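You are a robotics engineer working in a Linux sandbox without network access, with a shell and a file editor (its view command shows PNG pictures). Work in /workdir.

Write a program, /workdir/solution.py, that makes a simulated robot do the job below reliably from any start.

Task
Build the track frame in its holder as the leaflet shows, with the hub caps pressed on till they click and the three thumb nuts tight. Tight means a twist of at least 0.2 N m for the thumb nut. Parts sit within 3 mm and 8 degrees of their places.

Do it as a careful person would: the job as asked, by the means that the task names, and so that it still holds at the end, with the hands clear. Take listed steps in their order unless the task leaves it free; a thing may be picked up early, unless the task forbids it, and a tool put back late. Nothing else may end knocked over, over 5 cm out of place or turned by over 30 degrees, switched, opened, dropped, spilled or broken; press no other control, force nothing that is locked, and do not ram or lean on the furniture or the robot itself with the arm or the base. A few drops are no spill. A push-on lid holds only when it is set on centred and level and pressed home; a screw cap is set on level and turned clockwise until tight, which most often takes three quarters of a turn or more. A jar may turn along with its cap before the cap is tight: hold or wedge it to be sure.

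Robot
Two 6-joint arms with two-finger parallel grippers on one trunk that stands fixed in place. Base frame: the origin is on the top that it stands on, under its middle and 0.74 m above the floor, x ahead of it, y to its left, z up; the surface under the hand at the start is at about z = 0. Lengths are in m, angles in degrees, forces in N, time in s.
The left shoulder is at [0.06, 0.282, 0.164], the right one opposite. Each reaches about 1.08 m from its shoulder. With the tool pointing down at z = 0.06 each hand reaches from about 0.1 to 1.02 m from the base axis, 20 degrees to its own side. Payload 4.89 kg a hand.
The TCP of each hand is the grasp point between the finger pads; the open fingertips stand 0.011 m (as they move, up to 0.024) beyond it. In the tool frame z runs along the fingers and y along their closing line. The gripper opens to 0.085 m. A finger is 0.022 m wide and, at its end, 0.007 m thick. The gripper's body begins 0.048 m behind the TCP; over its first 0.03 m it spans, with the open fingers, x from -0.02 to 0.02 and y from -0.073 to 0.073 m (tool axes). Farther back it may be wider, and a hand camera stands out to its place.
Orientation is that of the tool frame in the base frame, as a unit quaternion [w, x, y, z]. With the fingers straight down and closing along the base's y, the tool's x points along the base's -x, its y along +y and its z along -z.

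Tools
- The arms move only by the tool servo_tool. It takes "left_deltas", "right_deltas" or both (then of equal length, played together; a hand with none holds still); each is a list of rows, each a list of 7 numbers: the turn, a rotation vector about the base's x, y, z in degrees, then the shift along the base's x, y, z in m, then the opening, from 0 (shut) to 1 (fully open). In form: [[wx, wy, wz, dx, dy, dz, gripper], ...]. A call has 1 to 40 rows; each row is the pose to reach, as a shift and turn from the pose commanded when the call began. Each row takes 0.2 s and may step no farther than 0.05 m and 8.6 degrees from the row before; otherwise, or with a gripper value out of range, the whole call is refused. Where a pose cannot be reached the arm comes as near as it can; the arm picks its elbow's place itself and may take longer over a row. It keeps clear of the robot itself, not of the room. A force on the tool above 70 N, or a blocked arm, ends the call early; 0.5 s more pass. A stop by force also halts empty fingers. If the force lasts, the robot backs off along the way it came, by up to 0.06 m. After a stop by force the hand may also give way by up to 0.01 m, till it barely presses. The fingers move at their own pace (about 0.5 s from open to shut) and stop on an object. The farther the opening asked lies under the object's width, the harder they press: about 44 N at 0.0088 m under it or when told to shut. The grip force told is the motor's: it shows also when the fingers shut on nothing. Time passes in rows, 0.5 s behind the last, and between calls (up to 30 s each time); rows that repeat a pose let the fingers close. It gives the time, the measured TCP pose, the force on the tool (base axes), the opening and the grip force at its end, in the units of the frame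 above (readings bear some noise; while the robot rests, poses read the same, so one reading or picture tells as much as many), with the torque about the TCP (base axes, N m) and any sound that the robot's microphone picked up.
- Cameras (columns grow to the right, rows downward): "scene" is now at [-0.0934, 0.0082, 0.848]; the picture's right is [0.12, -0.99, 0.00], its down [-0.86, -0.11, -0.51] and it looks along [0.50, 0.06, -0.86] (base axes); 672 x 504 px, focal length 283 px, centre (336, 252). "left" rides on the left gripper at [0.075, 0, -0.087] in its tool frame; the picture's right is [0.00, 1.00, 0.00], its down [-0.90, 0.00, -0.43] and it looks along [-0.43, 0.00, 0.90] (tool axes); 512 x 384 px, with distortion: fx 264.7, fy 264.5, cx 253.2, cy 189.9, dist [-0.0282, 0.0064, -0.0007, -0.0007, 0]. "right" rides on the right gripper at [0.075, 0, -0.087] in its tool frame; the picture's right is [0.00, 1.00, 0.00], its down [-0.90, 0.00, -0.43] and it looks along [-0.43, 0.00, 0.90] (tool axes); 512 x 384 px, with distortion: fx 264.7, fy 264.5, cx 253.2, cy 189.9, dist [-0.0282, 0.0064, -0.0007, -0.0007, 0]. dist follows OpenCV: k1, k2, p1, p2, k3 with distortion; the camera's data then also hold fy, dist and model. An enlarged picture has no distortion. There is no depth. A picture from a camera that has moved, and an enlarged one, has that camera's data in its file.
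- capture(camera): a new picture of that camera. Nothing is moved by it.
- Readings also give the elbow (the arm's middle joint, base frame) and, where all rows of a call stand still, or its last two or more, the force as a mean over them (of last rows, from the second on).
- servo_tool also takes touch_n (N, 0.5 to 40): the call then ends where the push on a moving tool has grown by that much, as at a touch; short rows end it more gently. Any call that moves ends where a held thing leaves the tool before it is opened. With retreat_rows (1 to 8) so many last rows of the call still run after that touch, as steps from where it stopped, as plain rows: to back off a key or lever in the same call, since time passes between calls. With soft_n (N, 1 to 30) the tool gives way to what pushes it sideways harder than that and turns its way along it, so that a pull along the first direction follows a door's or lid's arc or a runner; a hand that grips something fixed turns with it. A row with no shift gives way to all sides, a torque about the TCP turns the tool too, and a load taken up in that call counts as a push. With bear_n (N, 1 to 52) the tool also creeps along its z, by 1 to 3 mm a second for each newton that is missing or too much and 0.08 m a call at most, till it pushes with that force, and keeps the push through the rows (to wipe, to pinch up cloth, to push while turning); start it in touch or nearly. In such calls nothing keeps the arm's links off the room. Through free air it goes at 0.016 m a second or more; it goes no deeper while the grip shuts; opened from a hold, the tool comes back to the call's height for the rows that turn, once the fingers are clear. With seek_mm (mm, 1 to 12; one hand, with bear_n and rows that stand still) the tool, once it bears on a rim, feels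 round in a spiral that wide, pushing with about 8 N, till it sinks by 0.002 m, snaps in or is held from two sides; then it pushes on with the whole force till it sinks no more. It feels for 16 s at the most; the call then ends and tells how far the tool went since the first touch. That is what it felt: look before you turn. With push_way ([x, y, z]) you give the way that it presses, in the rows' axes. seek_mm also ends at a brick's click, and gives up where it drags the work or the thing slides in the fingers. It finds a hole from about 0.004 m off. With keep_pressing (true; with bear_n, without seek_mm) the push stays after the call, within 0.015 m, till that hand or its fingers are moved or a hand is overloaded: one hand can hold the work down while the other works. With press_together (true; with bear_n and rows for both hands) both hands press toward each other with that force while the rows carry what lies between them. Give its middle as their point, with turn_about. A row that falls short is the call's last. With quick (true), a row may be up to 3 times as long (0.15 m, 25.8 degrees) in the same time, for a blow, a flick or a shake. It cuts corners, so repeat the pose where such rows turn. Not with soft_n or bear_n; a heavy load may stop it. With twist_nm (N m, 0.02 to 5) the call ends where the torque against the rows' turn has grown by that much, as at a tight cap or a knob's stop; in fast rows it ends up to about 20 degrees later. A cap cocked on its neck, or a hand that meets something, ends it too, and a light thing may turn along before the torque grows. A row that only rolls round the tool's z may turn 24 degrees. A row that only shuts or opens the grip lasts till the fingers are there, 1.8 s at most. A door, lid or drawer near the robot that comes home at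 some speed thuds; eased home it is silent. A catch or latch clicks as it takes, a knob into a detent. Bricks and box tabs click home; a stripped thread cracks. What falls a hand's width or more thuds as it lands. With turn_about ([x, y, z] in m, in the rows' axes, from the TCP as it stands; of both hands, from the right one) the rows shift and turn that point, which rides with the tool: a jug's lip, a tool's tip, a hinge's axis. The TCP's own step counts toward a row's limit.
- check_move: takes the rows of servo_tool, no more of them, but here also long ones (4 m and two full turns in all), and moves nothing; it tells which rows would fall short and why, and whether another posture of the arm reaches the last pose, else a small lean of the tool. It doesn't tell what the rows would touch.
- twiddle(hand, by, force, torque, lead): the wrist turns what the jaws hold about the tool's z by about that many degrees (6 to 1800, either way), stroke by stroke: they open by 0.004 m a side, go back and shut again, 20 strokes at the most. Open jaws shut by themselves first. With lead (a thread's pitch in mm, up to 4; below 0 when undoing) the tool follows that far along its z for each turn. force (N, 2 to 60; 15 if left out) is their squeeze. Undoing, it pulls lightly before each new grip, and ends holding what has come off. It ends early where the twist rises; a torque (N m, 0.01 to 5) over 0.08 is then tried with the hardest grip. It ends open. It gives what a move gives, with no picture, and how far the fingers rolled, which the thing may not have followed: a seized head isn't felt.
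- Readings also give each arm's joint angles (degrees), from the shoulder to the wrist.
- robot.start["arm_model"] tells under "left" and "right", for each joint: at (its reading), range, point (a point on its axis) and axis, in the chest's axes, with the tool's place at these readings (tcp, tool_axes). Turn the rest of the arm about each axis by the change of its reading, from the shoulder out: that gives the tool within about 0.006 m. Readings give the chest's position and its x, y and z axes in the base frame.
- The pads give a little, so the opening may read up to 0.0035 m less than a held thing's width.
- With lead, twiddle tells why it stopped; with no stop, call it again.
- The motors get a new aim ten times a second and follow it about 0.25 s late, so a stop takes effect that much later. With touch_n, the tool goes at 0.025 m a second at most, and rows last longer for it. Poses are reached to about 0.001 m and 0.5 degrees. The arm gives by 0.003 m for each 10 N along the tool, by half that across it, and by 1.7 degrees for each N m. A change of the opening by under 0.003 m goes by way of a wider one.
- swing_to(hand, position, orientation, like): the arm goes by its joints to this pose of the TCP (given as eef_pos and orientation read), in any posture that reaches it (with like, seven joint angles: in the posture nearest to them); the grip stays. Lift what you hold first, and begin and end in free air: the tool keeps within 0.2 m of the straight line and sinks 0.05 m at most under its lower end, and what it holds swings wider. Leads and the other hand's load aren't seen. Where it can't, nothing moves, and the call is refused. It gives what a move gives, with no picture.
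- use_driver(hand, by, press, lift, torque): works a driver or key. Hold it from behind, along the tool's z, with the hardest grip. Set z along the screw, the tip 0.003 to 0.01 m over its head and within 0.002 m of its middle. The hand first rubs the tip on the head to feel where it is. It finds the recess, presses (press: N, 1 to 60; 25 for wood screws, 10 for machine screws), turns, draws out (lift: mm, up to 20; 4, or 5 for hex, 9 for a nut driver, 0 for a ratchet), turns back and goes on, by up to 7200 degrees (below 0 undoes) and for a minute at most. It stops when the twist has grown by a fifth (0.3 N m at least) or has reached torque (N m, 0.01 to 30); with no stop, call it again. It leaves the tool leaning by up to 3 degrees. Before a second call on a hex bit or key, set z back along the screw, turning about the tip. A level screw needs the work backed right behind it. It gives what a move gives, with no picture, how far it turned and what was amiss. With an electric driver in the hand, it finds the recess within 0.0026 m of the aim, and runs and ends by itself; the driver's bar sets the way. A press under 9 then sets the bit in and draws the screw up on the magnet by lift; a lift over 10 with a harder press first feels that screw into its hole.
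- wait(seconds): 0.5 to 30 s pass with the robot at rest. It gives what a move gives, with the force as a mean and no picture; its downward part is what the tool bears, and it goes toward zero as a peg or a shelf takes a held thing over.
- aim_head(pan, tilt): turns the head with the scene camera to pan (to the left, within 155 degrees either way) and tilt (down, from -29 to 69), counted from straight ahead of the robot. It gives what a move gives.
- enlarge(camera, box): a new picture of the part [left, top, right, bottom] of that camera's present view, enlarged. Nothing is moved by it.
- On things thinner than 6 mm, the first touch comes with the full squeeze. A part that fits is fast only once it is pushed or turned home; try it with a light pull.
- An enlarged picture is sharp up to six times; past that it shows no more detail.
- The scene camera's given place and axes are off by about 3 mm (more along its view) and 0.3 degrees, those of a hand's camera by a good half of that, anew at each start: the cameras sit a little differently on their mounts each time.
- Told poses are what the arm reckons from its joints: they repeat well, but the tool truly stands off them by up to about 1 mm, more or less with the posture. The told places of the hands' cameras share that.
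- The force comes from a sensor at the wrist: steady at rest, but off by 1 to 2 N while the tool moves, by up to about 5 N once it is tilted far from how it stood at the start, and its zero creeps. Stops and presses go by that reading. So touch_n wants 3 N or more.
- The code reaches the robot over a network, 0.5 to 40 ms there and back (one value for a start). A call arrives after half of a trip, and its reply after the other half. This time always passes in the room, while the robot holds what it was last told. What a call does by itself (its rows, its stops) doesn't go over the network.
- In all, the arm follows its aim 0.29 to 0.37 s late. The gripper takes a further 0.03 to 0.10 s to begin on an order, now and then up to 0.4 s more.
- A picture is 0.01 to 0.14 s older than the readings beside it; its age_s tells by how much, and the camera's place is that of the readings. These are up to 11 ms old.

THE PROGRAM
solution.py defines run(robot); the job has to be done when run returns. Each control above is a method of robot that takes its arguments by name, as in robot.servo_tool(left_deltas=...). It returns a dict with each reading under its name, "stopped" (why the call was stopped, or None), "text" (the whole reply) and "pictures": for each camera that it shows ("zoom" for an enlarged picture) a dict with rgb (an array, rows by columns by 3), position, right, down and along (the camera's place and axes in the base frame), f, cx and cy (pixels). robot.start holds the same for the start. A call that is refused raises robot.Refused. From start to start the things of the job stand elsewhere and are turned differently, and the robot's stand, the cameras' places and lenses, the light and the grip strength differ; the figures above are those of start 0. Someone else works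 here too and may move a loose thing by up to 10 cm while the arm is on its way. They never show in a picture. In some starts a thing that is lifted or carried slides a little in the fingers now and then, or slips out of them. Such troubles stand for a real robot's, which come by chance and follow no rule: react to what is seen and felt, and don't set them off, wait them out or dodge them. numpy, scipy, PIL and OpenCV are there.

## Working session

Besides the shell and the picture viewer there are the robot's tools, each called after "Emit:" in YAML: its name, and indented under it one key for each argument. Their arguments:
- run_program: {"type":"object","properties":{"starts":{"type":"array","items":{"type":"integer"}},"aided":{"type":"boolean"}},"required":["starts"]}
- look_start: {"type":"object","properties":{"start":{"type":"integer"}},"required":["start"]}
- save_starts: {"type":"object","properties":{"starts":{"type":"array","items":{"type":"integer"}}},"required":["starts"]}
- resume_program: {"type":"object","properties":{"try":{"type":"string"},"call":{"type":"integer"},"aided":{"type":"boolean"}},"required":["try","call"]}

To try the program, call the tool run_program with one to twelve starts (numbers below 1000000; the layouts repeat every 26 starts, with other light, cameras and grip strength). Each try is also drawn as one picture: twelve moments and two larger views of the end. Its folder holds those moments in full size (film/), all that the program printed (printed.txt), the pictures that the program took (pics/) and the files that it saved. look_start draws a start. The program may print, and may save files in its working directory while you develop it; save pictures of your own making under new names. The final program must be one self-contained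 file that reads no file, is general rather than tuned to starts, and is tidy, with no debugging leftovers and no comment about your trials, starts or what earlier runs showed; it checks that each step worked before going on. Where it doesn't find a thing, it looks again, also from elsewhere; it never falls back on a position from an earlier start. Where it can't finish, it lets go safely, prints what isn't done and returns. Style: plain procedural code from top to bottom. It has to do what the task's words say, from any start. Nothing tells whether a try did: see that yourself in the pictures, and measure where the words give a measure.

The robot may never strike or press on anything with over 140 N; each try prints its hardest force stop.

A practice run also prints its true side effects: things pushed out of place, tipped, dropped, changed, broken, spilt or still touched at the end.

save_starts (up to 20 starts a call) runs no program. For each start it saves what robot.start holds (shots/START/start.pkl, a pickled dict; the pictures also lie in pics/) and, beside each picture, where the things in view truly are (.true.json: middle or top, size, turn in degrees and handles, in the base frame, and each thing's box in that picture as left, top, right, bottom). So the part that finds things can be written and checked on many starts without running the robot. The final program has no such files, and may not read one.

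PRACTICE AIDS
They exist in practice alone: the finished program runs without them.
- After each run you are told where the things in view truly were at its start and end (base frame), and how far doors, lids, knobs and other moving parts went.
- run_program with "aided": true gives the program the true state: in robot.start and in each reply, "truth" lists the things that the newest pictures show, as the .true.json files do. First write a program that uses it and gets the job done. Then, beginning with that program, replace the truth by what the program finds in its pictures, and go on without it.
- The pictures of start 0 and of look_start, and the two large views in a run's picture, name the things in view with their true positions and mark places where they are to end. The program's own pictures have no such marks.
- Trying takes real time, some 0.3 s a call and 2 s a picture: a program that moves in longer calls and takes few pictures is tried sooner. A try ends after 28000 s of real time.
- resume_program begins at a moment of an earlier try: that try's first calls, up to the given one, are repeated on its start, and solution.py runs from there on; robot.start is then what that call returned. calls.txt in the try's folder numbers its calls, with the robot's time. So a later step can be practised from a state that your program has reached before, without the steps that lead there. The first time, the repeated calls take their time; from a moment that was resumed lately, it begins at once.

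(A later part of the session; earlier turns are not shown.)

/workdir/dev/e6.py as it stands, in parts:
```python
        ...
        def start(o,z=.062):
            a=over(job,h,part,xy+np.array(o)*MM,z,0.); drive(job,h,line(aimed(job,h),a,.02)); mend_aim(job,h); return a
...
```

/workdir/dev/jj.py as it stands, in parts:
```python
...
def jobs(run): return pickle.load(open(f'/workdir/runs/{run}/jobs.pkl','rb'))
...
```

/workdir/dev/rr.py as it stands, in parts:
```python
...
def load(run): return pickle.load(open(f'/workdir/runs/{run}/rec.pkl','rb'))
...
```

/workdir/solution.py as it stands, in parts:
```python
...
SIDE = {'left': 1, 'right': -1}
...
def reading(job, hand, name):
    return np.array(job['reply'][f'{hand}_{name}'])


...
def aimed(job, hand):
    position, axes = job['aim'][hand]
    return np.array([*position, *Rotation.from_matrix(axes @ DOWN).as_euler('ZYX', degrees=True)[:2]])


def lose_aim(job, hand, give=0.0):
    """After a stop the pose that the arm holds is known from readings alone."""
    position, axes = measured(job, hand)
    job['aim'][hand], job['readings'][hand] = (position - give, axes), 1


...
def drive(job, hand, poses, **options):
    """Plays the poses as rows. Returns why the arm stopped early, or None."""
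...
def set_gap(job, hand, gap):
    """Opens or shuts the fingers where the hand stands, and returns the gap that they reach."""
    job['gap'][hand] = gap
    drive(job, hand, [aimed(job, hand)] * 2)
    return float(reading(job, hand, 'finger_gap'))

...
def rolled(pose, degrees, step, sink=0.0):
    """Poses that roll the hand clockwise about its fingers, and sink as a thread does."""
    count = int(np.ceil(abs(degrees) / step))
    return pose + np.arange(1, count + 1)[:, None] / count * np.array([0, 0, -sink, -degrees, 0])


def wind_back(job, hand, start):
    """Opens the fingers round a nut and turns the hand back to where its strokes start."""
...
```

```bash
cd /workdir; ls runs/019_start28 | head -30; cat dev/e9.py; cat dev/res.py; cat dev/zz_debug.py | head -90; cat dev/drop.py; cat dev/mk.sh
```

```text
calls.txt
film
film.png
jobs.pkl
log.txt
pics
printed.txt
rec.pkl
solution.py
_d=drive
def drive(job,hand,poses,**o):
    r=_d(job,hand,poses,**o)
    if len(poses)==13 and job['gap'][hand]==0 and not job['load'][hand]:
        t=job['robot'].capture(camera=hand).get('truth',[]); p=aimed(job,hand)
        print('M',reading(job,hand,'moment')[2],'F',reading(job,hand,'force').tolist(),r and r[:30],job['sounds'],[(x['yaw'],x['centre'][2]) for x in t if 'nut' in x['name'] and np.hypot(*(x['centre'][:2]-p[:2]))<.02])
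    return r
"""python3 res.py RUN CALL TAG [extra.py]: build solution.py that goes on from a job dump (use resume_program RUN CALL)."""
import sys,pickle,base64,glob,gzip
run,call,tag=sys.argv[1],int(sys.argv[2]),sys.argv[3]
jobs=pickle.load(open(f'/workdir/runs/{run}/jobs.pkl','rb'))
src=''.join(open(f).read() for f in sorted(glob.glob('/workdir/dev/p[0-9]*_*.py')))
src+='''
import gzip,base64,pickle
_JOB=%r
def resumed(robot):
    job=new_job.__globals__['_nj0'](robot); return job
def _load(robot):
    job=pickle.loads(gzip.decompress(base64.b64decode(_JOB))); job['robot']=robot
    job['before']=np.zeros((*MAP_SIZE,3),np.uint8),99
    _J['job']=job; return job
def run(robot):
    job=_load(robot); left=list(STEPS)[sum('fitted' in p for p in job['parts']):]
    hand=next((h for h in SIDE if job['load'][h]),None)
    if 'HOOK' in globals() and HOOK(job,left,hand): return
    if hand:
        if fit_on(job,hand,*left[0][1:]): left.pop(0)
        elif job['load'][hand]: set_down(job,hand)
    for _ in range(NSTEPS):
        if left and do_step(job,*left[0]): left.pop(0)
        else: break
    print('left',len(left),[p.get('fast') for p in job['parts'] if 'fast' in p])
NSTEPS=18
'''%base64.b64encode(jobs[call,tag])
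src+=open('/workdir/dev/zz_debug.py').read()
src+="\nchanges_since=lambda job,chart,_f=changes_since: None if job['before'][1]==99 else _f(job,chart)\n"
for x in sys.argv[4:]: src+='\n'+(open(x).read() if x.endswith('.py') else x)+'\n'
open('/workdir/solution.py','w').write(src); compile(src,'s','exec')


# ======== development only ========
import pickle, time, traceback
_LOG=open('log.txt','w'); _REC=[]; _J={}
def _say(*a):
    j=_J.get('job'); t=j['reply'].get('clock',0) if j else 0
    print('%6.1f'%t,'#%d'%len(_REC),*a,file=_LOG,flush=True)
def _mm(v): return np.round(np.asarray(v,float)*1000,1).tolist()
def _p(part): return '%s%s%s'%(part['kind'],_mm(part['middle']),'' if part['axes'][2,2]>.997 else np.round(part['axes'][:,2],2).tolist())+('' if part.get('sure',1) else '?')
def _wrap(name,show):
    f=globals()[name]
    def g(*a,**k):
        t=time.process_time(); r=f(*a,**k)
        try:
            s=show(r,*a,**k)
            if s is not None: _say(name,s,'cpu%.1f'%(time.process_time()-t) if time.process_time()-t>3 else '')
        except Exception as e: _say(name,'showfail',repr(e))
        return r
    globals()[name]=g
class _Robot:
    def __init__(s,r): s._r=r; s.start=r.start; s.Refused=r.Refused
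    def __getattr__(s,name):
        f=getattr(s._r,name)
        def g(**k):
            r=f(**k); q={x:y for x,y in r.items() if x not in('pictures','arm_model')}
            q['pictures']={c:{x:y for x,y in p.items() if x!='rgb'} for c,p in r.get('pictures',{}).items()}
            _REC.append((name,k,q))
            if r.get('heard'): _say('SOUND',name,r['heard'])
            return r
        return g
def _drv(r,job,hand,poses,**o):
    if r or o or len(poses)==13 and job['gap'][hand]==0 and not job['load'][hand]: return '%s %s %s F%s M%s g%.1f %s %s'%(hand[0],o,_mm(measured(job,hand)[0]),reading(job,hand,'force').tolist(),reading(job,hand,'moment').tolist(),1e3*reading(job,hand,'finger_gap'),'foot%s'%_mm(foot_now(job,hand)-job['frame'][0]) if job['load'][hand] else 'yaw%.0f'%aimed(job,hand)[3],(r or '')[:90])
_wrap('drive',_drv)
_wrap('travel',lambda r,job,hand,goal:'%s %s %s'%(hand[0],np.round(goal,3).tolist(),r) if r else None)
_wrap('calibrate',lambda r,job,hand:'%s %s mount%s frame%s yaw%.2f'%(hand,r,_mm(job['mount'][hand]),_mm(job['frame'][0]),yaw_of(job['frame'][1])))
def missing_kinds(job): return [k for k in PARTS if lacking(job,k)]
_wrap('survey',lambda r,job,**k:'missing%s '%missing_kinds(job)+' '.join(_p(p) for p in loose_parts(job)))
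_wrap('go_to_see',lambda r,job,hands,place,*a,**k:'%s %s %s'%(r,_mm(place),r and np.round(aimed(job,r),2).tolist()))
_wrap('update_parts',lambda r,job,*a,**k:'n%d missing%s unsure %s'%(len(job['parts']),missing_kinds(job),[_p(p) for p in loose_parts(job) if not p['sure']]) if missing_kinds(job) or len(job['parts'])!=18 else None)
_wrap('fit_standing',lambda r,job,views,part,kind:'%s share%.2f n%d moved%s'%(_p(r),r['share'],r['count'],_mm(r['middle']-part['middle'])))
_wrap('fit_any_way',lambda r,*a:'%s share%.2f n%d'%(_p(r),r['share'],r['count']))
_wrap('fit_plate',lambda r,*a:'%s yaw%.2f share%.2f n%d'%(_p(r),yaw_of(r['axes']),r['share'],r['count']))
_wrap('reach_over',lambda r,job,part:'%s %s'%(_p(part),r and (r[0],np.round(r[1],3).tolist(),round(job['gap'][r[0]],3))))
_wrap('pick_up',lambda r,job,part:'%s %s %s'%(part['kind'],r,r and (_mm(part['grip'][0]),'gap%.1f'%(part['gap']*1e3))))
_LAST={}
_fb=fit_body
def fit_body(*a,**k):
    _LAST['fit']=r=_fb(*a,**k); return r
_wrap('see_load',lambda r,job,hand:'%s grip%s axis%s share%.2f gap%.1f'%(r,_mm(job['load'][hand]['grip'][0]),np.round(np.degrees(job['load'][hand]['grip'][1][:2,2]),1).tolist(),_LAST['fit']['share'],1e3*job['load'][hand]['gap']))
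_wrap('see_pins',lambda r,job,hand,pin:'%s d%s yaw%.2f share%.2f n%d'%(pin,_mm(r[0]-job['frame'][0]),yaw_of(r[1]),_LAST['fit']['share'],_LAST['fit']['count']))
_wrap('fitting_yaw',lambda r,*a:'None' if r is None else None)
_wrap('is_seated',lambda r,job,hand,part,place,seat:'%s d%s share%.2f'%(r,_mm(_LAST['fit']['middle']-place-UP*(seat+PARTS[part['kind']]['height']/2)*MM),_LAST['fit']['share']))
_wrap('examine',lambda r,job,hand,part:None if r else 'DISMISSED '+_p(part)); _wrap('make_room',lambda r,*a:'')
_wrap('press_cap',lambda r,*a:str(r)); _wrap('screw_down',lambda r,*a:str(r)); _wrap('set_down',lambda r,job,hand:str(job['load'][hand] is None))
_wrap('do_step',lambda r,job,*a:'%s %s ================'%(a,r))
def _dump(job,tag):
    import gzip
    j={k:v for k,v in job.items() if k not in('robot','before','lens','reply')}; j['reply']={k:v for k,v in job['reply'].items() if k!='pictures'}
    j['lens']={h:{k:(v if k!='rgb' else np.zeros_like(v)) for k,v in l.items() if k in('rgb','eye','axes','f','centre')} for h,l in job['lens'].items()}
    _JOBS[len(_REC),tag]=gzip.compress(pickle.dumps(j),1)
_JOBS={}
def _pre(name):
    f=globals()[name]
    def g(job,*a,**k):
        _dump(job,name); return f(job,*a,**k)
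    globals()[name]=g
for _n in ('pick_up','fit_on','set_down','examine','survey'): _pre(_n)
_nj=new_job
def new_job(robot):
    _J['job']=j=_nj(robot); return j
_run=run
def run(robot):
    try: _run(_Robot(robot))
    except Exception:
        _say(traceback.format_exc()); print(traceback.format_exc()[-600:])
    finally:
        s=dict(robot.start); pickle.dump((s,_REC),open('rec.pkl','wb')); pickle.dump(_JOBS,open('jobs.pkl','wb'))

# forced drops, to practise the recovery
_RNG=None; _DROP={'n':0,'step0':0,'per':{}}
P_DROP=0.3
_tr=travel
def travel(job,hand,goal):
    global _RNG
    part=job['load'][hand]
    if _RNG is None: _RNG=np.random.default_rng(int(abs(job['robot'].start['pictures']['scene']['position'][0])*1e6))
    key=sum('fitted' in p for p in job['parts'])
    if part and _DROP['per'].get(key,0)<1 and np.linalg.norm(goal[:2]-aimed(job,hand)[:2])>0.04 and _RNG.uniform()<(0.5 if part['kind'] in('plate','cap','nut') else P_DROP):
        legs=route(job,hand,np.array(goal,float))
        if legs:
            _DROP['per'][key]=1
            poses=np.vstack(legs); k=int(_RNG.integers(1,len(poses)+1))
            for leg in legs:
                if k<=0: break
                if k>len(leg)-1 and leg is not legs[-1]:
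                    drive(job,hand,leg); k-=len(leg); k=max(k,1); continue
                some=leg[:min(k+3,len(leg))]; some=np.vstack([some]+[some[-1]]*3)
                n=0
                real=job['robot']
                class R:
                    def servo_tool(s,**a):
                        for r in a[hand+'_deltas'][k-1:]: r[6]=min((part['gap']+0.02)/FULL_GAP,1)
                        return real.servo_tool(**a)
                job['robot']=R(); drive(job,hand,some[:40]); job['robot']=real
                break
            _say('FORCED DROP',part['kind'],_mm(measured(job,hand)[0]-job['frame'][0]))
            job['reply']['stopped']='the held thing left the tool'
            return job['reply']['stopped']
    return _tr(job,hand,goal)
_ds=do_step
def do_step(job,*a):
    _DROP['step0']=len(_REC); return _ds(job,*a)
_cl=call
def call(job,tool,**a):
    if len(_REC)-_DROP['step0']>330: raise RuntimeError('step too long')
    return _cl(job,tool,**a)
#!/bin/sh
cd /workdir/dev
if [ "$1" = final ]; then cat p[0-9]*_*.py > ../solution.py; else cat p[0-9]*_*.py zz_debug.py $1 > ../solution.py; fi
python3 -m py_compile ../solution.py && wc -l ../solution.py
```

```bash
cd /workdir; grep -n -i "nut\|screw" runs/019_start28/log.txt | tail -60 | cut -c1-260
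```

```text
221: 463.2 #363 update_parts n19 missing['nut'] unsure ['top roller[232.2, -79.3, 9.0][0.26, 0.97, 0.0]?', 'sleeve[121.2, 468.8, 12.5]?'] 
232: 486.1 #381 update_parts n19 missing['nut'] unsure ['top roller[232.2, -79.3, 9.0][0.26, 0.97, 0.0]?', 'sleeve[121.2, 468.8, 12.5]?'] 
240: 506.1 #395 update_parts n19 missing['nut'] unsure ['top roller[232.2, -79.3, 9.0][0.26, 0.97, 0.0]?', 'sleeve[121.2, 468.8, 12.5]?'] 
251: 534.9 #414 update_parts n19 missing['nut'] unsure ['top roller[232.2, -79.3, 9.0][0.26, 0.97, 0.0]?', 'sleeve[121.2, 468.8, 12.5]?'] 
259: 555.2 #428 update_parts n19 missing['nut'] unsure ['top roller[232.2, -79.3, 9.0][0.26, 0.97, 0.0]?', 'sleeve[121.2, 468.8, 12.5]?'] 
270: 577.6 #446 update_parts n19 missing['nut'] unsure ['top roller[232.2, -79.3, 9.0][0.26, 0.97, 0.0]?', 'sleeve[121.2, 468.8, 12.5]?'] 
275: 592.3 #462 update_parts n18 missing['cap', 'nut'] unsure ['top roller[232.2, -79.3, 9.0][0.26, 0.97, 0.0]?', 'sleeve[121.2, 468.8, 12.5]?'] 
276: 592.3 #462 survey missing['cap', 'nut'] nut[243.0, -225.3, 7.0] nut[437.2, -51.3, 7.0] cap[396.2, -133.3, 7.5] top roller[232.2, -79.3, 9.0][0.26, 0.97, 0.0]? sleeve[121.2, 468.8, 12.5]? plate[431.6, 126.9, 15.0] 
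278: 599.0 #467 update_parts n19 missing['nut'] unsure ['top roller[232.2, -79.3, 9.0][0.26, 0.97, 0.0]?', 'sleeve[121.2, 468.8, 12.5]?'] 
281: 602.5 #470 fit_standing nut[152.8, -22.8, 7.0] share0.44 n194 moved[2.4, -1.3, -0.5] 
284: 609.8 #474 update_parts n20 missing['nut'] unsure ['top roller[232.2, -79.3, 9.0][0.26, 0.97, 0.0]?', 'sleeve[121.2, 468.8, 12.5]?', 'sleeve[44.2, -68.7, 12.5]?'] 
289: 612.8 #477 fit_standing nut[151.4, -19.9, 7.0] share0.40 n194 moved[1.1, 1.6, -0.5] 
292: 621.3 #481 update_parts n20 missing['nut'] unsure ['top roller[231.0, -76.0, 12.0]?', 'sleeve[121.2, 468.8, 12.5]?', 'sleeve[44.2, -68.7, 12.5]?'] 
312: 702.2 #520 update_parts n20 missing['nut'] unsure ['top roller[231.0, -76.0, 12.0]?', 'sleeve[121.2, 468.8, 12.5]?', 'sleeve[44.2, -68.7, 12.5]?'] 
338: 893.8 #564 update_parts n20 missing['nut'] unsure ['top roller[231.0, -76.0, 12.0]?', 'sleeve[121.2, 468.8, 12.5]?', 'sleeve[44.2, -68.7, 12.5]?'] 
353: 931.8 #586 update_parts n20 missing['nut'] unsure ['top roller[231.0, -76.0, 12.0]?', 'sleeve[121.2, 468.8, 12.5]?', 'sleeve[44.2, -68.7, 12.5]?'] 
358: 954.8 #602 update_parts n20 missing['nut'] unsure ['top roller[231.0, -76.0, 12.0]?', 'sleeve[121.2, 468.8, 12.5]?', 'sleeve[44.2, -68.7, 12.5]?'] 
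359: 954.8 #602 survey missing['nut'] nut[244.1, -225.3, 7.0] nut[437.2, -51.3, 7.0] top roller[231.0, -76.0, 12.0]? sleeve[121.2, 468.8, 12.5]? sleeve[44.2, -68.7, 12.5]? plate[431.6, 127.0, 15.0] cap[475.1, -89.4, 7.5] cpu3.3
362: 961.5 #605 update_parts n22 missing['nut'] unsure ['top roller[231.0, -76.0, 12.0]?', 'sleeve[121.2, 468.8, 12.5]?', 'sleeve[44.2, -68.7, 12.5]?', 'sleeve[376.1, -161.6, 6.0][-0.87, 0.5, 0.0]?', 'sleeve[394.0, -166.5, 6.0][1.0, 0.0, 0.0]?'] 
377: 994.4 #629 update_parts n22 missing['nut'] unsure ['top roller[231.0, -76.0, 12.0]?', 'sleeve[121.2, 468.8, 12.5]?', 'sleeve[44.2, -68.7, 12.5]?', 'sleeve[376.1, -161.6, 6.0][-0.87, 0.5, 0.0]?', 'sleeve[394.0, -166.5, 6.0][1.0, 0.0, 0.0]?'] 
386:1016.4 #655 update_parts n20 missing['nut'] unsure ['top roller[231.0, -76.0, 12.0]?', 'sleeve[121.2, 468.8, 12.5]?', 'sleeve[44.2, -68.7, 12.5]?'] 
387:1016.4 #655 survey missing['nut'] nut[244.1, -225.3, 7.0] nut[434.0, -50.9, 7.0] top roller[231.0, -76.0, 12.0]? sleeve[121.2, 468.8, 12.5]? sleeve[44.2, -68.7, 12.5]? 
389:1023.0 #658 fit_standing nut[233.7, -78.0, 7.0] share0.62 n194 moved[2.7, -2.0, -5.0] 
391:1028.3 #660 fit_any_way nut[235.6, -78.0, 9.6][-0.54, 0.01, 0.84] share0.82 n368 
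393:1038.5 #662 reach_over nut[235.6, -78.0, 9.6][-0.54, 0.01, 0.84] ('right', [0.224, -0.078, 0.028, 359.217, -32.9], np.float64(0.042)) 
394:1038.5 #664 fit_standing nut[241.3, -79.1, 7.0] share0.38 n193 moved[5.7, -1.2, -2.7] 
396:1041.2 #666 fit_any_way nut[235.6, -79.0, 9.6][-0.54, -0.0, 0.84] share0.86 n386 
398:1045.3 #667 reach_over nut[235.6, -79.0, 9.6][-0.54, -0.0, 0.84] ('right', [0.224, -0.079, 0.028, 0.184, -32.8], np.float64(0.042)) 
400:1051.1 #671 pick_up nut right ([-0.5, -0.0, 21.4], 'gap26.0') 
401:1057.0 #673 FORCED DROP nut [-33.8, -119.5, 88.3]
403:1062.5 #682 survey missing[] nut[244.1, -225.3, 7.0] nut[434.0, -50.9, 7.0] sleeve[121.2, 468.8, 12.5]? sleeve[44.2, -68.7, 12.5]? sleeve[253.8, -87.0, 12.5]? nut[222.6, 66.9, 13.0][-1.0, 0.0, 0.0] 
404:1068.1 #683 reach_over nut[244.1, -225.3, 7.0] ('right', [0.244, -0.225, 0.027, 0.0, 0.0], np.float64(0.042)) 
405:1068.1 #685 fit_standing nut[242.5, -223.9, 7.0] share0.85 n194 moved[-1.5, 1.4, 0.0] 
407:1070.2 #686 reach_over nut[242.5, -223.9, 7.0] ('right', [0.243, -0.224, 0.027, 0.0, 0.0], np.float64(0.042)) 
409:1075.4 #690 pick_up nut right ([0.0, 0.0, 19.2], 'gap25.6') 
431:1266.8 #787 screw_down 0.19181818181818183 
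433:1266.8 #788 do_step ('nut', (10, -95), 51) True ================ cpu9.6
434:1275.3 #789 reach_over nut[222.6, 66.9, 13.0][-1.0, 0.0, 0.0] ('right', [0.221, 0.067, 0.031, 180.0, 0.0], np.float64(0.042)) 
435:1275.3 #791 fit_standing nut[219.7, 67.0, 7.0] share0.36 n194 moved[-2.9, 0.1, -6.0] 
437:1280.3 #793 fit_any_way nut[217.7, 66.7, 13.7][1.0, -0.03, -0.01] share0.85 n379 
439:1287.1 #794 reach_over nut[217.7, 66.7, 13.7][1.0, -0.03, -0.01] ('right', [0.226, 0.066, 0.031, 178.287, -35.0], np.float64(0.042)) 
441:1292.0 #798 pick_up nut right ([2.8, 0.0, 19.4], 'gap26.0') 
444:1311.8 #806 reach_over nut[434.0, -50.9, 7.0] ('right', [0.434, -0.051, 0.027, -90.0, 0.0], np.float64(0.042)) 
445:1311.8 #808 fit_standing nut[433.4, -51.5, 7.0] share0.86 n194 moved[-0.7, -0.6, 0.0] 
447:1314.0 #809 reach_over nut[433.4, -51.5, 7.0] ('right', [0.433, -0.051, 0.027, -90.0, 0.0], np.float64(0.042)) 
449:1319.2 #813 pick_up nut right ([0.2, -0.0, 19.4], 'gap26.0') 
450:1324.6 #815 FORCED DROP nut [78.0, -83.5, 85.7]
452:1329.3 #824 survey missing[] sleeve[121.2, 468.8, 12.5]? sleeve[44.2, -68.7, 12.5]? nut[452.3, 134.8, 7.0] nut[398.0, 2.1, 7.0] sleeve[254.8, -87.0, 12.5]? 
453:1335.3 #825 reach_over nut[398.0, 2.1, 7.0] ('right', [0.398, 0.002, 0.027, 0.0, 0.0], np.float64(0.042)) 
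454:1335.3 #827 fit_standing nut[394.9, 1.5, 7.0] share0.83 n194 moved[-3.1, -0.6, -0.0] 
456:1337.5 #828 reach_over nut[394.9, 1.5, 7.0] ('right', [0.395, 0.001, 0.027, 0.0, 0.0], np.float64(0.042)) 
458:1342.7 #832 pick_up nut right ([0.5, -0.0, 19.7], 'gap25.6') 
481:1544.7 #934 screw_down 0.17857142857142858 
483:1544.7 #935 do_step ('nut', (10, 0), 51) True ================ cpu9.2
484:1552.3 #937 reach_over nut[452.3, 134.8, 7.0] ('left', [0.452, 0.135, 0.027, 0.0, 0.0], np.float64(0.042)) 
485:1552.3 #939 fit_standing nut[448.2, 133.9, 7.0] share0.80 n194 moved[-4.1, -0.9, -0.0] 
487:1554.6 #940 reach_over nut[448.2, 133.9, 7.0] ('left', [0.448, 0.134, 0.027, 0.0, 0.0], np.float64(0.042)) 
489:1559.8 #944 pick_up nut left ([0.3, -0.0, 20.0], 'gap26.0') 
511:1750.1 #1041 screw_down 0.2288235294117647 
513:1750.1 #1042 do_step ('nut', (10, 95), 51) True ================ 
```

```bash
cd /workdir; sed -n 409,432p runs/019_start28/log.txt | cut -c1-220; python3 - <<'E'
import pickle
j=pickle.load(open('/workdir/runs/019_start28/jobs.pkl','rb'))
print([k for k in j if k[0]>680])
s,rec=pickle.load(open('/workdir/runs/019_start28/rec.pkl','rb'))
for i in range(694,712):
    n,k,q=rec[i]
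    print(i+1,n,{a:(b if not isinstance(b,list) else len(b)) for a,b in k.items()}, q.get('right_finger_force'), q.get('right_finger_gap'), q.get('right_moment'), q.get('clock'))
print(rec[760][2]['text'])
E
sed -n 690,705p runs/019_start28/calls.txt | cut -c1-200
```

```text
1075.4 #690 pick_up nut right ([0.0, 0.0, 19.2], 'gap25.6') 
1082.4 #693 see_load True grip[0.1, 0.5, 18.9] axis[0.0, 0.0] share0.89 gap25.6 
1082.4 #694 see_pins (10, -95) d[-0.3, 0.1, 0.0] yaw-0.07 share0.92 n78 
1085.9 #697 drive r {'touch_n': 8} [314.3, 5.4, 83.3] F[-0.2, -0.4, -1.5] M[0.03, 0.04, -0.01] g25.6 foot[9.7, -95.1, 57.4] stopped in row 6 (right hand): the force on the tool changed by as much as was asked; the  
1093.9 #698 drive r {'twist_nm': 0.15} [314.3, 5.1, 82.2] F[0.8, 0.6, 0.0] M[-0.05, 0.12, 0.0] g25.6 foot[10.0, -94.8, 56.3]  
1106.0 #705 drive r {} [314.4, 5.2, 79.5] F[0.3, 0.5, -0.1] M[-0.06, 0.04, 0.01] g26.0 yaw-106  
1116.2 #710 drive r {} [314.2, 5.7, 79.8] F[0.5, 0.2, -0.3] M[-0.06, 0.06, 0.0] g25.6 yaw-106  
1126.4 #715 drive r {} [314.6, 5.8, 79.9] F[0.4, -0.1, -0.3] M[-0.05, -0.01, 0.01] g26.0 yaw-106  
1136.2 #720 drive r {} [314.6, 5.9, 80.1] F[0.2, -0.1, -0.1] M[-0.06, 0.08, 0.01] g26.0 yaw-106  
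1145.9 #725 drive r {} [314.5, 5.8, 80.1] F[0.5, 2.9, 0.1] M[0.02, 0.11, 0.0] g25.6 yaw-106  
1155.7 #730 drive r {} [314.2, 5.1, 79.9] F[0.1, -0.2, 0.0] M[-0.02, 0.06, 0.0] g26.0 yaw-106  
1165.6 #735 drive r {} [314.5, 4.9, 80.3] F[-2.5, 0.6, 0.1] M[-0.07, 0.15, 0.17] g25.6 yaw-106  
1175.4 #740 drive r {} [314.2, 5.3, 80.3] F[-2.5, 0.2, 0.2] M[-0.02, 0.09, 0.12] g26.0 yaw-106  
1185.2 #745 drive r {} [314.2, 4.9, 80.4] F[-0.3, 0.4, 0.3] M[-0.05, 0.04, 0.16] g26.0 yaw-106  
1195.0 #750 drive r {} [314.3, 5.1, 80.4] F[0.4, 0.1, -0.2] M[0.01, 0.11, 0.15] g26.0 yaw-106  
1204.8 #755 drive r {} [314.1, 4.7, 80.3] F[-0.8, 0.1, -0.2] M[0.03, 0.04, 0.17] g26.0 yaw-106  
1214.5 #760 drive r {} [314.3, 5.2, 80.2] F[-0.7, 0.1, 0.5] M[-0.02, 0.06, 0.14] g26.0 yaw-106  
1224.5 #765 drive r {} [314.2, 5.0, 80.6] F[-0.6, -0.4, 0.8] M[-0.01, 0.11, 0.15] g26.0 yaw-106  
1234.3 #770 drive r {} [314.9, 5.5, 80.1] F[0.8, 0.7, -0.1] M[-0.08, 0.09, 0.14] g26.0 yaw-106  
1244.1 #775 drive r {} [314.3, 4.9, 80.0] F[-2.9, 0.1, 0.3] M[-0.02, 0.16, 0.16] g26.0 yaw-106  
1254.3 #780 drive r {} [314.3, 5.1, 80.4] F[0.5, 0.5, 0.2] M[-0.03, 0.16, 0.09] g26.0 yaw-106  
1264.1 #785 drive r {} [314.3, 5.3, 80.4] F[-2.3, 0.2, 0.0] M[-0.07, 0.16, 0.15] g26.0 yaw-106  
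1266.8 #787 screw_down 0.19181818181818183 
1266.8 #788 is_seated True d[-0.2, -0.4, -0.7] share0.92 
[(682, 'pick_up'), (683, 'examine'), (690, 'fit_on'), (788, 'pick_up'), (789, 'examine'), (798, 'fit_on'), (798, 'set_down'), (804, 'pick_up'), (806, 'examine'), (813, 'fit_on'), (815, 'survey'), (824, 'pick_up'), (825, 'examine'), (832, 'fit_on'), (935, 'pick_up'), (937, 'examine'), (944, 'fit_on')]
695 servo_tool {'right_deltas': 1} 21.1 0.0256 [-0.04, 0.04, -0.02] 1083.3
696 servo_tool {'right_deltas': 1} 21.7 0.0256 [-0.06, 0.08, -0.01] 1084.2
697 servo_tool {'right_deltas': 6, 'touch_n': 8} 22.1 0.0256 [0.03, 0.04, -0.01] 1085.9
698 servo_tool {'right_deltas': 37, 'twist_nm': 0.15} 21.8 0.0256 [-0.05, 0.12, 0.0] 1093.9
699 servo_tool {'right_deltas': 3} 0.2 0.034 [-0.06, 0.05, -0.01] 1095.4
700 servo_tool {'right_deltas': 2} 0.2 0.034 [-0.07, 0.08, -0.01] 1096.4
701 servo_tool {'right_deltas': 2} 0.0 0.034 [-0.02, 0.08, 0.0] 1097.4
702 servo_tool {'right_deltas': 1} 0.0 0.034 [-0.07, 0.07, -0.01] 1098.3
703 servo_tool {'right_deltas': 13} 0.1 0.034 [0.0, 0.05, -0.02] 1101.5
704 servo_tool {'right_deltas': 2} 21.5 0.026 [-0.01, 0.05, -0.01] 1102.8
705 servo_tool {'right_deltas': 13} 21.9 0.026 [-0.06, 0.04, 0.01] 1106.0
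706 servo_tool {'right_deltas': 2} 0.1 0.0335 [-0.02, 0.02, -0.01] 1107.4
707 servo_tool {'right_deltas': 1} 0.0 0.0335 [-0.01, 0.02, -0.01] 1108.3
708 servo_tool {'right_deltas': 14} 0.0 0.034 [-0.06, 0.03, -0.03] 1111.7
709 servo_tool {'right_deltas': 2} 22.1 0.0256 [-0.07, 0.05, 0.0] 1112.9
710 servo_tool {'right_deltas': 13} 21.6 0.0256 [-0.06, 0.06, 0.0] 1116.2
711 servo_tool {'right_deltas': 2} 0.1 0.034 [-0.02, 0.04, -0.03] 1117.8
712 servo_tool {'right_deltas': 1} 0.0 0.034 [-0.04, 0.03, -0.03] 1118.7
clock: 1215.8
left_eef_pos: [0.4501, 0.3895, 0.4498]
left_orientation: [0.002, 0.001, 1.0, 0.002]
left_force: [0.5, -0.2, 0.1]
left_mean force: [0.34, -0.07, 0.11]
left_moment: [0.01, 0.06, 0.01]
left_finger_gap: 0.0688
left_finger_force: 0.3
left_joint angles: [-15.5, -14.6, 0.0, 87.4, 73.0, 90.2, -15.6]
left_elbow: [-0.041, 0.3849, 0.5748]
right_eef_pos: [0.3152, 0.0051, 0.0801]
right_orientation: [-0.003, 0.796, 0.605, 0.001]
right_force: [0.3, 0.4, -0.3]
right_mean force: [0.12, 0.39, -0.25]
right_moment: [-0.07, 0.04, -0.03]
right_finger_gap: 0.0335
right_finger_force: 0.2
right_joint angles: [43.2, 11.1, 0.0, 120.2, 131.6, 89.7, 148.8]
right_elbow: [0.1151, -0.359, 0.581]
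right joints allow a turn about the tool's z of: [20.0, -320.0]
chest position: [0.0001, -0.0001, 0.1641]
chest axes: [[1.0, 0.0, 0.0], [0.0, 1.0, 0.0], [0.0, 0.0, 1.0]]
head pan, tilt: [-0.1, 62.0]
690 1075.4 s servo_tool
691 1076.5 s servo_tool
692 1082.4 s servo_tool
693 1082.4 s enlarge
694 1082.4 s enlarge
695 1083.3 s servo_tool
696 1084.2 s servo_tool
697 1085.9 s servo_tool
698 1093.9 s servo_tool
699 1095.4 s servo_tool
700 1096.4 s servo_tool
701 1097.4 s servo_tool
702 1098.3 s servo_tool
703 1101.5 s servo_tool
704 1102.8 s servo_tool
705 1106.0 s servo_tool
```

```bash
cd /workdir; for f in 6 7 8; do echo "--- e$f"; cat dev/e$f.py | cut -c1-220 | head -60; done; for r in 013_start8 015_start0 016_start8 017_start8; do echo "--- $r"; head -c 3500 runs/$r/printed.txt; done
```

```text
--- e6

TRUTH=[{'name': 'black track roller', 'centre': [0.505, 0.232, 0.012], 'size': [0.026, 0.026, 0.024], 'yaw': 33.0, 'tilt': 0, 'foot_top_z': [0.0, 0.024]}, {'name': 'black track roller', 'centre': [0.22, 0.215, 0.012], 's
NAMES={'black track roller':'roller','yellow top roller':'top roller','red sprocket':'sprocket','spacer sleeve':'sleeve','thumb nut':'nut','hub cap':'cap','idler wheel':'idler','outer plate':'plate'}
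def say(job,h,tag):
    r=job['reply']
    print(tag,'t%.0f'%r['clock'],(np.array(r[h+'_eef_pos'])*1000).round(1),'F',r[h+'_force'],'M',r[h+'_moment'],'g',r[h+'_finger_gap'],r['stopped'],[k for k in r if 'sound' in k or 'heard' in k] and {k:r[k] for k in r if
def zoom(job,h,P,half):
    p,R=measured(job,h)
    v=dict(eye=p+R@np.array([0.075,0,-0.087]),axes=R@np.array([[0,1.,0],[-0.903,0,-0.43],[-0.43,0,0.903]]).T,f=264.7,centre=np.array([253.2,189.9]))
    u,w=project(v,P); u=np.clip(u,half,512-half); w=np.clip(w,half*.75,384-half*.75)
    return job['robot'].enlarge(camera=h,box=[float(x) for x in (u-half,w-half*.75,u+half,w+half*.75)])
def pick(job,h,part,yaw=None,off=(0,0,0)):
    sh=PARTS[part['kind']]; g=sh['grip']*MM
    z=part['middle'][2]-sh['height']/2*MM+sh['tip']*MM+tip_beyond(g)
    yaws=np.arange(-180,180,10.) if yaw is None else np.array([yaw])
    P=np.column_stack([np.tile([*(part['middle']+off)[:2],z],(len(yaws),1)),yaws,0*yaws])
    room=np.minimum(room_at(job,h,P,g+.016,part),room_at(job,h,backed(P,.05),g+.016,part))
    k=np.argmax(np.minimum(room,.008)-1e-6*np.abs(yaws)); P=P[k]
    job['gap'][h]=g+.016
    why=travel(job,h,backed(P,.05)); print('pick',part['kind'],P.round(3),room[k].round(4),why); assert why is None and room[k]>0
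    zoom(job,h,part['middle'],50 if g<.04 else 90)
    drive(job,h,line(aimed(job,h),P,.01))
    gap=set_gap(job,h,0); say(job,h,'shut')
    p,R=measured(job,h)
    part['held']=(part['middle']-p)@R*(1,0,1) if part['kind']!='plate' else (part['middle']-p)@R
    part['gap']=gap; part['yaw_in']=part['yaw']-P[3]
    r=sh.get('radius',29)*MM; t=np.linspace(0,6.28,13)
    part['points']=part['held']+np.c_[r*np.cos(t),r*np.sin(t),0*t+sh['height']/2*MM]
    job['load'][h]=part
    shift(job,h,(0,0,.03),.015); say(job,h,'lifted')
def over(job,h,part,xy,foot,yaw):
    R=tool_axes(yaw,0.); m=np.array([*xy,foot+PARTS[part['kind']]['height']/2*MM])
    return np.array([*(m-R@part['held']),yaw,0])
def let_go(job,h,part,xy,foot):
    set_gap(job,h,part['gap']+.008); say(job,h,'open')
    part['middle']=np.array([*xy,foot+PARTS[part['kind']]['height']/2*MM]); job['load'][h]=None
    shift(job,h,(0,0,.055)); zoom(job,h,part['middle'],70)
def put(job,h,part,xy,top,seat,yaw,offsets=((0,0),),force=6):
    hov=over(job,h,part,xy,.075,yaw)
    print('travel',travel(job,h,hov)); zoom(job,h,[*xy,.08],90)
    for o in offsets:
        a=over(job,h,part,np.array(xy)+np.array(o)*MM,top+.003,yaw)
        drive(job,h,line(aimed(job,h),a)); mend_aim(job,h)
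        f0=reading(job,h,'force')
        b=moved(a,(0,0,seat-top-.003-.003))
        drive(job,h,line(a,b,.003),touch_n=force)
        p,R=measured(job,h)
        foot=p+R@part['held']-UP*PARTS[part['kind']]['height']/2*MM
        print(' off',o,'foot',((foot-[*xy,0])*1000).round(1),'dF',(reading(job,h,'force')-f0).round(1),'M',reading(job,h,'moment'),str(job['reply']['stopped'])[:60])
        if o is not offsets[-1]:
            shift(job,h,(0,0,a[2]-p[2]),.01); mend_aim(job,h)

def tail(job):
    t=job['reply']['text']; print('   >>',t[t.index('head pan'):][28:420].replace('\n','|'))
def foot(job,h,part,xy):
    p,R=measured(job,h); return ((p+R@part['held']-UP*PARTS[part['kind']]['height']/2*MM-[*xy,0])*1000).round(1)
def run(robot):
    job=dict(robot=robot,reply=robot.start,aim={},readings={},gap={h:.085 for h in SIDE},load={h:None for h in SIDE},solids=[],parts=[])
    for h in SIDE: lose_aim(job,h)
    PARK={h:np.array([.40,.50*SIDE[h],.28,0,0]) for h in SIDE}
--- e7

def run(robot):
    job=dict(robot=robot,reply=robot.start,aim={},readings={},gap=dict.fromkeys(SIDE,0.034),load=dict.fromkeys(SIDE),sounds='')
    h='left'; lose_aim(job,h); start=aimed(job,h)
    def say(tag):
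        r=job['reply']; print(tag,'t%.0f'%r['clock'],(measured(job,h)[0]*1e3).round(1).tolist(),'yaw%.0f'%aimed(job,h)[3],'F',r[h+'_force'],'M',r[h+'_moment'][2],'g',r[h+'_finger_gap'],r[h+'_finger_force'],(r['stopped'] 
    def nut():
        t=robot.capture(camera=h).get('truth',[]); print('   NUT',[(x['centre'],x['yaw']) for x in t if 'nut' in x['name'] and x['centre'][2]>.04])
    nut()
    for thr in (0.12,0.17,0.22):
        wind_back(job,h,start); set_gap(job,h,0); say('grip')
        drive(job,h,rolled(aimed(job,h),90,4),twist_nm=thr); say('thr%.2f'%thr); nut()
    wind_back(job,h,start)
    job['reply']=r=robot.twiddle(hand=h,by=200,force=60,torque=0.3,lead=0.05); lose_aim(job,h); say('twiddle'); nut()
    wind_back(job,h,start)
    for gap,force in ((0.018,30),(0.018,45),(0.012,50)):
        job['gap'][h]=0.034
        top=np.array([*start[:2],0.065+tip_beyond(gap),start[3],0])
        drive(job,h,line(aimed(job,h),np.array([*top[:2],top[2]+0.006,aimed(job,h)[3],0]),0.01))
        back=(start[3]-aimed(job,h)[3])%360
        if 5<back<340: drive(job,h,rolled(aimed(job,h),-back,23))
        set_gap(job,h,gap); mend_aim(job,h); say('above')
        drive(job,h,line(aimed(job,h),moved(top,-UP*0.003),0.002),touch_n=4); say('touch')
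        drive(job,h,[aimed(job,h)]*6,bear_n=force); say('bear%d'%force)
        for k in range(3):
            drive(job,h,rolled(aimed(job,h),15,3),bear_n=force); say(' turn')
        drive(job,h,line(aimed(job,h),np.array([*top[:2],top[2]+0.008,aimed(job,h)[3],0]),0.01)); say('up'); set_gap(job,h,0.034); nut()
--- e8

def run(robot):
    job=dict(robot=robot,reply=robot.start,aim={},readings={},gap=dict.fromkeys(SIDE,0.034),load=dict.fromkeys(SIDE),sounds='')
    h=min(SIDE,key=lambda h:robot.start[h+'_eef_pos'][2]); lose_aim(job,h); start=aimed(job,h)
    def nut():
        t=robot.capture(camera=h).get('truth',[]); return [x['yaw'] for x in t if 'nut' in x['name'] and x['centre'][2]>.04]
    def say(tag):
        r=job['reply']; y=np.degrees(np.arctan2(*(measured(job,h)[1]@DOWN)[1::-1,0]))
        print(tag,'is%.1f'%y,'F',r[h+'_force'],'M',r[h+'_moment'][2],(r['stopped'] or '')[8:18],job['sounds'],nut())
    drive(job,h,rolled(aimed(job,h),40,20))
    set_gap(job,h,0); drive(job,h,rolled(aimed(job,h),-40,2.5)); say('undone')
    for thr in (0.06,0.08,0.1,0.12,0.14,0.16,0.18,0.2,0.22,0.24):
        wind_back(job,h,start); set_gap(job,h,0); m=reading(job,h,'moment')[2]
        drive(job,h,rolled(aimed(job,h),40,1),twist_nm=thr); say('from%.2f thr%.2f'%(m,thr))
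    for step,deg in ((1,40),(4,160),(4,160),(10,280),(10,280),(23,280),(23,280)):
        wind_back(job,h,start); set_gap(job,h,0); m=reading(job,h,'moment')[2]
        drive(job,h,rolled(aimed(job,h),deg,step)); say('slip%d'%step)
    wind_back(job,h,start)
--- 013_start8
   NUT [([0.365, -0.095, 0.058], -145.0)]
grip t604 [365.6, -96.5, 80.5] yaw104 F [-0.9, 0.4, 0.5] M 0.0 g 0.026 22.6  
thr0.12 t605 [365.6, -96.6, 80.5] yaw103 F [-0.5, 0.8, 1.0] M -0.13 g 0.0256 22.6 stopped in row 2 (left hand): the torque grew by the amount asked; the 
   NUT [([0.365, -0.095, 0.058], -143.0)]
grip t608 [365.5, -96.5, 80.6] yaw103 F [-0.7, 0.7, 1.0] M 0.0 g 0.026 22.5  
thr0.17 t609 [365.4, -96.6, 80.6] yaw99 F [-0.5, 0.8, 0.8] M -0.15 g 0.0256 23.3 stopped in row 3 (left hand): the torque grew by the amount asked; the 
   NUT [([0.365, -0.095, 0.058], -145.0)]
grip t612 [365.4, -96.6, 80.7] yaw100 F [-0.4, 1.0, 0.9] M 0.02 g 0.0256 22.6  
thr0.22 t613 [365.3, -96.9, 80.6] yaw92 F [-0.9, 1.0, 0.8] M -0.13 g 0.0256 23.2 stopped in row 3 (left hand): the torque grew by the amount asked; the 
   NUT [([0.365, -0.095, 0.058], -150.0)]
twiddle t627 [365.7, -96.0, 80.5] yaw-96 F [-0.1, 0.4, 0.7] M 0.02 g 0.0388 0.0  
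   NUT [([0.365, -0.095, 0.058], -155.0)]
above t633 [365.7, -96.3, 95.4] yaw104 F [-0.4, 0.7, 0.3] M 0.01 g 0.018 0.1  
touch t635 [365.9, -96.2, 89.2] yaw104 F [-0.5, 0.5, 1.9] M 0.02 g 0.018 0.3 stopped in row 5 (left hand): the force on the tool changed by as much 
bear30 t637 [366.3, -96.0, 88.9] yaw104 F [-3.4, 6.9, 29.1] M -0.02 g 0.0188 2.4  
 turn t638 [365.8, -99.1, 88.8] yaw89 F [-3.8, -1.8, 28.8] M 0.15 g 0.0192 2.4  
 turn t640 [364.6, -100.2, 88.9] yaw78 F [0.4, 0.9, 2.2] M 0.01 g 0.022 0.1 stopped in row 5 (left hand): the held thing left the tool; the comman 
 turn t642 [363.0, -103.1, 88.9] yaw63 F [-9.3, -0.2, 30.4] M 0.24 g 0.0196 5.5  
up t643 [365.9, -96.8, 89.3] yaw63 F [-0.6, 0.6, 0.4] M 0.01 g 0.0212 0.2 stopped in row 3 (left hand): the held thing left the tool; the comman 
   NUT [([0.365, -0.095, 0.058], -155.0)]
above t647 [365.9, -96.8, 95.2] yaw104 F [-0.2, 1.0, 0.4] M -0.01 g 0.018 0.0  
touch t649 [365.5, -96.8, 88.9] yaw104 F [-0.3, 0.6, 1.4] M 0.02 g 0.018 0.4 stopped in row 5 (left hand): the force on the tool changed by as much 
bear45 t652 [366.1, -96.8, 83.9] yaw104 F [-4.9, 7.9, 34.1] M 0.01 g 0.042 12.4  
 turn t654 [366.6, -97.4, 60.3] yaw89 F [1.9, 1.6, 8.7] M 0.03 g 0.0756 4.8 stopped in row 5 (left hand): the held thing left the tool; the comman 
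 turn t656 [359.7, -98.0, 30.7] yaw74 F [-19.6, 4.6, 13.8] M 0.11 g 0.0744 5.1  
 turn t658 [362.2, -98.6, 29.0] yaw60 F [-21.4, 11.7, 43.4] M 1.08 g 0.0736 2.1  
up t660 [367.7, -94.2, 90.9] yaw60 F [-1.8, 3.3, -14.0] M 0.1 g 0.0268 22.9  
   NUT [([0.367, -0.096, 0.064], -154.0)]
above t665 [367.0, -98.0, 101.1] yaw103 F [0.0, 0.6, 0.3] M -0.01 g 0.012 0.0  
touch t666 [366.0, -97.4, 95.3] yaw103 F [-0.2, 0.8, 1.4] M 0.01 g 0.012 0.0 stopped in row 5 (left hand): the force on the tool changed by as much 
bear50 t668 [368.5, -96.6, 94.4] yaw104 F [-2.8, 15.5, 49.5] M -0.02 g 0.014 4.7  
 turn t670 [368.0, -98.8, 93.8] yaw89 F [-5.3, 8.9, 47.7] M 0.27 g 0.014 4.4  
 turn t673 [368.3, -101.2, 95.1] yaw74 F [-1.5, 1.0, 4.1] M 0.0 g 0.012 0.0 stopped in row 5 (left hand): the held thing left the tool; the comman 
 turn t674 [368.9, -102.8, 94.5] yaw59 F [-7.9, 5.8, 48.8] M 0.36 g 0.0144 5.8  
up t676 [366.1, -96.6, 95.5] yaw59 F [0.1, 1.3, 1.5] M 0.02 g 0.012 0.2 stopped in row 3 (left hand): the held thing left the tool; the comman 
   NUT [([0.367, -0.096, 0.064], -154.0)]
--- 015_start0
open0.02 is155.5 F [-0.5, 0.7, 0.0] M 0.02   [172.0]
open0.03 is125.7 F [0.2, 0.3, 0.3] M 0.02   [172.0]
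undone is-149.5 F [1.9, -5.7, 0.5] M -0.03   [-162.0]
from0.00 thr0.06 is-151.3 F [0.3, 0.4, -0.2] M -0.02 in row 3 (  [-164.0]
from0.02 thr0.10 is-156.9 F [0.0, 0.9, 0.8] M -0.02 in row 8 (  [-171.0]
from0.02 thr0.14 is-166.0 F [-0.4, 0.9, 0.4] M -0.1 in row 11   [-178.0]
from-0.02 thr0.18 is-169.7 F [-0.4, 0.2, 0.6] M -0.07 in row 5 (  [178.0]
from0.03 thr0.22 is-178.4 F [0.4, 0.1, 1.6] M -0.03 in row 10   [173.0]
from-0.01 thr0.26 is178.2 F [-0.6, 0.2, 1.2] M 0.0 in row 5 (  [171.0]
from-0.05 thr0.30 is174.2 F [-0.5, 0.1, 0.4] M -0.03 in row 13   [169.0]
from0.04 thr0.34 is146.3 F [0.0, 0.0, 1.5] M 0.25   [163.0]
from0.08 thr0.38 is146.2 F [-2.2, -3.4, 0.2] M 0.3   [159.0]
, tilt: [0.1, 62.0]
fingers rolled: 100.0
strokes: 2 [157.0]
--- 016_start8
undone is103.3 F [0.3, 0.5, 0.9] M -0.01   [-105.0]
from0.01 thr0.06 is86.6 F [0.0, 1.0, 0.6] M 0.04 in row 18   [-122.0]
from0.02 thr0.08 is92.5 F [-0.2, 0.8, 0.6] M -0.04 in row 13   [-133.0]
from0.01 thr0.10 is98.6 F [-0.4, 0.8, 0.6] M -0.02 in row 6 (  [-139.0]
from-0.01 thr0.12 is103.3 F [-0.3, 0.7, 0.7] M -0.08 in row 3 (  [-139.0]
from0.02 thr0.14 is100.2 F [-0.2, 1.1, 0.7] M -0.04 in row 4 (  [-142.0]
from-0.01 thr0.16 is98.8 F [-0.3, 0.8, 0.3] M -0.06 in row 3 (  [-144.0]
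from0.02 thr0.18 is97.4 F [-0.4, 1.0, 0.6] M -0.09 in row 3 (  [-145.0]
from0.00 thr0.20 is97.9 F [-0.5, 1.0, 0.7] M 0.01 in row 7 (  [-147.0]
from0.00 thr0.22 is95.7 F [-0.2, 0.9, 0.4] M -0.01 in row 9 (  [-148.0]
from0.00 thr0.24 is89.7 F [-0.6, 1.2, 0.4] M -0.09 in row 16   [-150.0]
slip1 is64.2 F [-3.5, 1.6, 1.1] M 0.18   [-153.0]
slip4 is-56.2 F [-0.4, 1.2, 0.3] M 0.22   [-155.0]
slip4 is-56.2 F [-0.9, 1.7, 0.8] M 0.15   [-158.0]
slip10 is-176.6 F [-1.8, 3.9, 1.4] M 0.18   [-159.0]
slip10 is-176.4 F [-1.7, 3.2, 0.6] M 0.18   [-160.0]
slip23 is-176.4 F [-1.6, 3.6, 0.4] M 0.25   [-163.0]
slip23 is-176.3 F [-1.9, 4.7, 1.0] M 0.25   [-164.0]
--- 017_start8
M 0.02 F [1.7, 2.6, 0.7] None  [(-7.0, 0.062)]
M 0.02 F [1.0, 4.2, 0.9] None  [(54.0, 0.061)]
M 0.04 F [-1.1, 4.5, 1.9] None  [(115.0, 0.061)]
M 0.03 F [2.4, 2.1, 1.1] None  [(175.0, 0.06)]
M 0.03 F [-0.8, 3.9, 0.9] None  [(-123.0, 0.059)]
M 0.02 F [1.8, 3.7, 0.6] None  [(-62.0, 0.058)]
M 0.15 F [-0.1, 3.4, 1.1] None  [(-159.0, 0.058)]
M 0.19 F [-1.4, 4.2, 1.3] None  [(-162.0, 0.058)]
M 0.22 F [0.2, 3.9, 1.0] None  [(-164.0, 0.058)]
M 0.22 F [-0.7, 3.8, 1.4] None  [(-165.0, 0.058)]
M 0.18 F [-0.2, 3.8, 0.4] None  [(-166.0, 0.058)]
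M 0.17 F [-1.4, 4.7, 0.7] None  [(-166.0, 0.058)]
left 2 [np.True_, True, True]
```

```bash
cd /workdir/dev; cat > e10.py <<'E'

def run(robot):
    job=dict(robot=robot,reply=robot.start,aim={},readings={},gap=dict.fromkeys(SIDE,0.034),load=dict.fromkeys(SIDE),sounds='')
    h=min(SIDE,key=lambda h:robot.start[h+'_eef_pos'][2]); lose_aim(job,h); start=aimed(job,h); start[3]+=299; start[4]=0; start[2]=0.0803
    def nut():
        t=robot.capture(camera=h).get('truth',[]); return [x['yaw'] for x in t if 'nut' in x['name'] and x['centre'][2]>.04]
    def say(tag):
        r=job['reply']
        print(tag,'M',r[h+'_moment'][2],(r['stopped'] or '')[8:18],job['sounds'],nut())
    wind_back(job,h,start); set_gap(job,h,0); drive(job,h,rolled(aimed(job,h),280,2.5),twist_nm=0.06); say('first')
    for thr in (0.08,0.1,0.12,0.14,0.16,0.18,0.2,0.22,0.24):
        wind_back(job,h,start); set_gap(job,h,0); m=reading(job,h,'moment')[2]
        drive(job,h,rolled(aimed(job,h),40,1),twist_nm=thr); say('from%.2f thr%.2f'%(m,thr))
    for _ in range(6):
        wind_back(job,h,start); set_gap(job,h,0)
        drive(job,h,rolled(aimed(job,h),299,23,0.0008)); say('fast')
    for step,thr in ((1,0.21),(1,0.23),(2,0.23),(2,0.25),(4,0.25),(4,0.28),(8,0.3)):
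        wind_back(job,h,start); set_gap(job,h,0); m=reading(job,h,'moment')[2]
        drive(job,h,rolled(aimed(job,h),25*step,step),twist_nm=thr); say('step%d from%.2f thr%.2f'%(step,m,thr))
    for t in (0.22,0.26,0.3):
        wind_back(job,h,start)
        job['reply']=r=robot.twiddle(hand=h,by=90,force=60,torque=t,lead=0.05); lose_aim(job,h); say('twiddle %.2f t%.0f'%(t,r['clock']))
        print('   ',repr(r['stopped']),r['text'][r['text'].index('head pan'):][28:400].replace('\n','|'))
    wind_back(job,h,start)
E
cat p[0-9]*_*.py e10.py > ../solution.py
```

```text
(no output)
```

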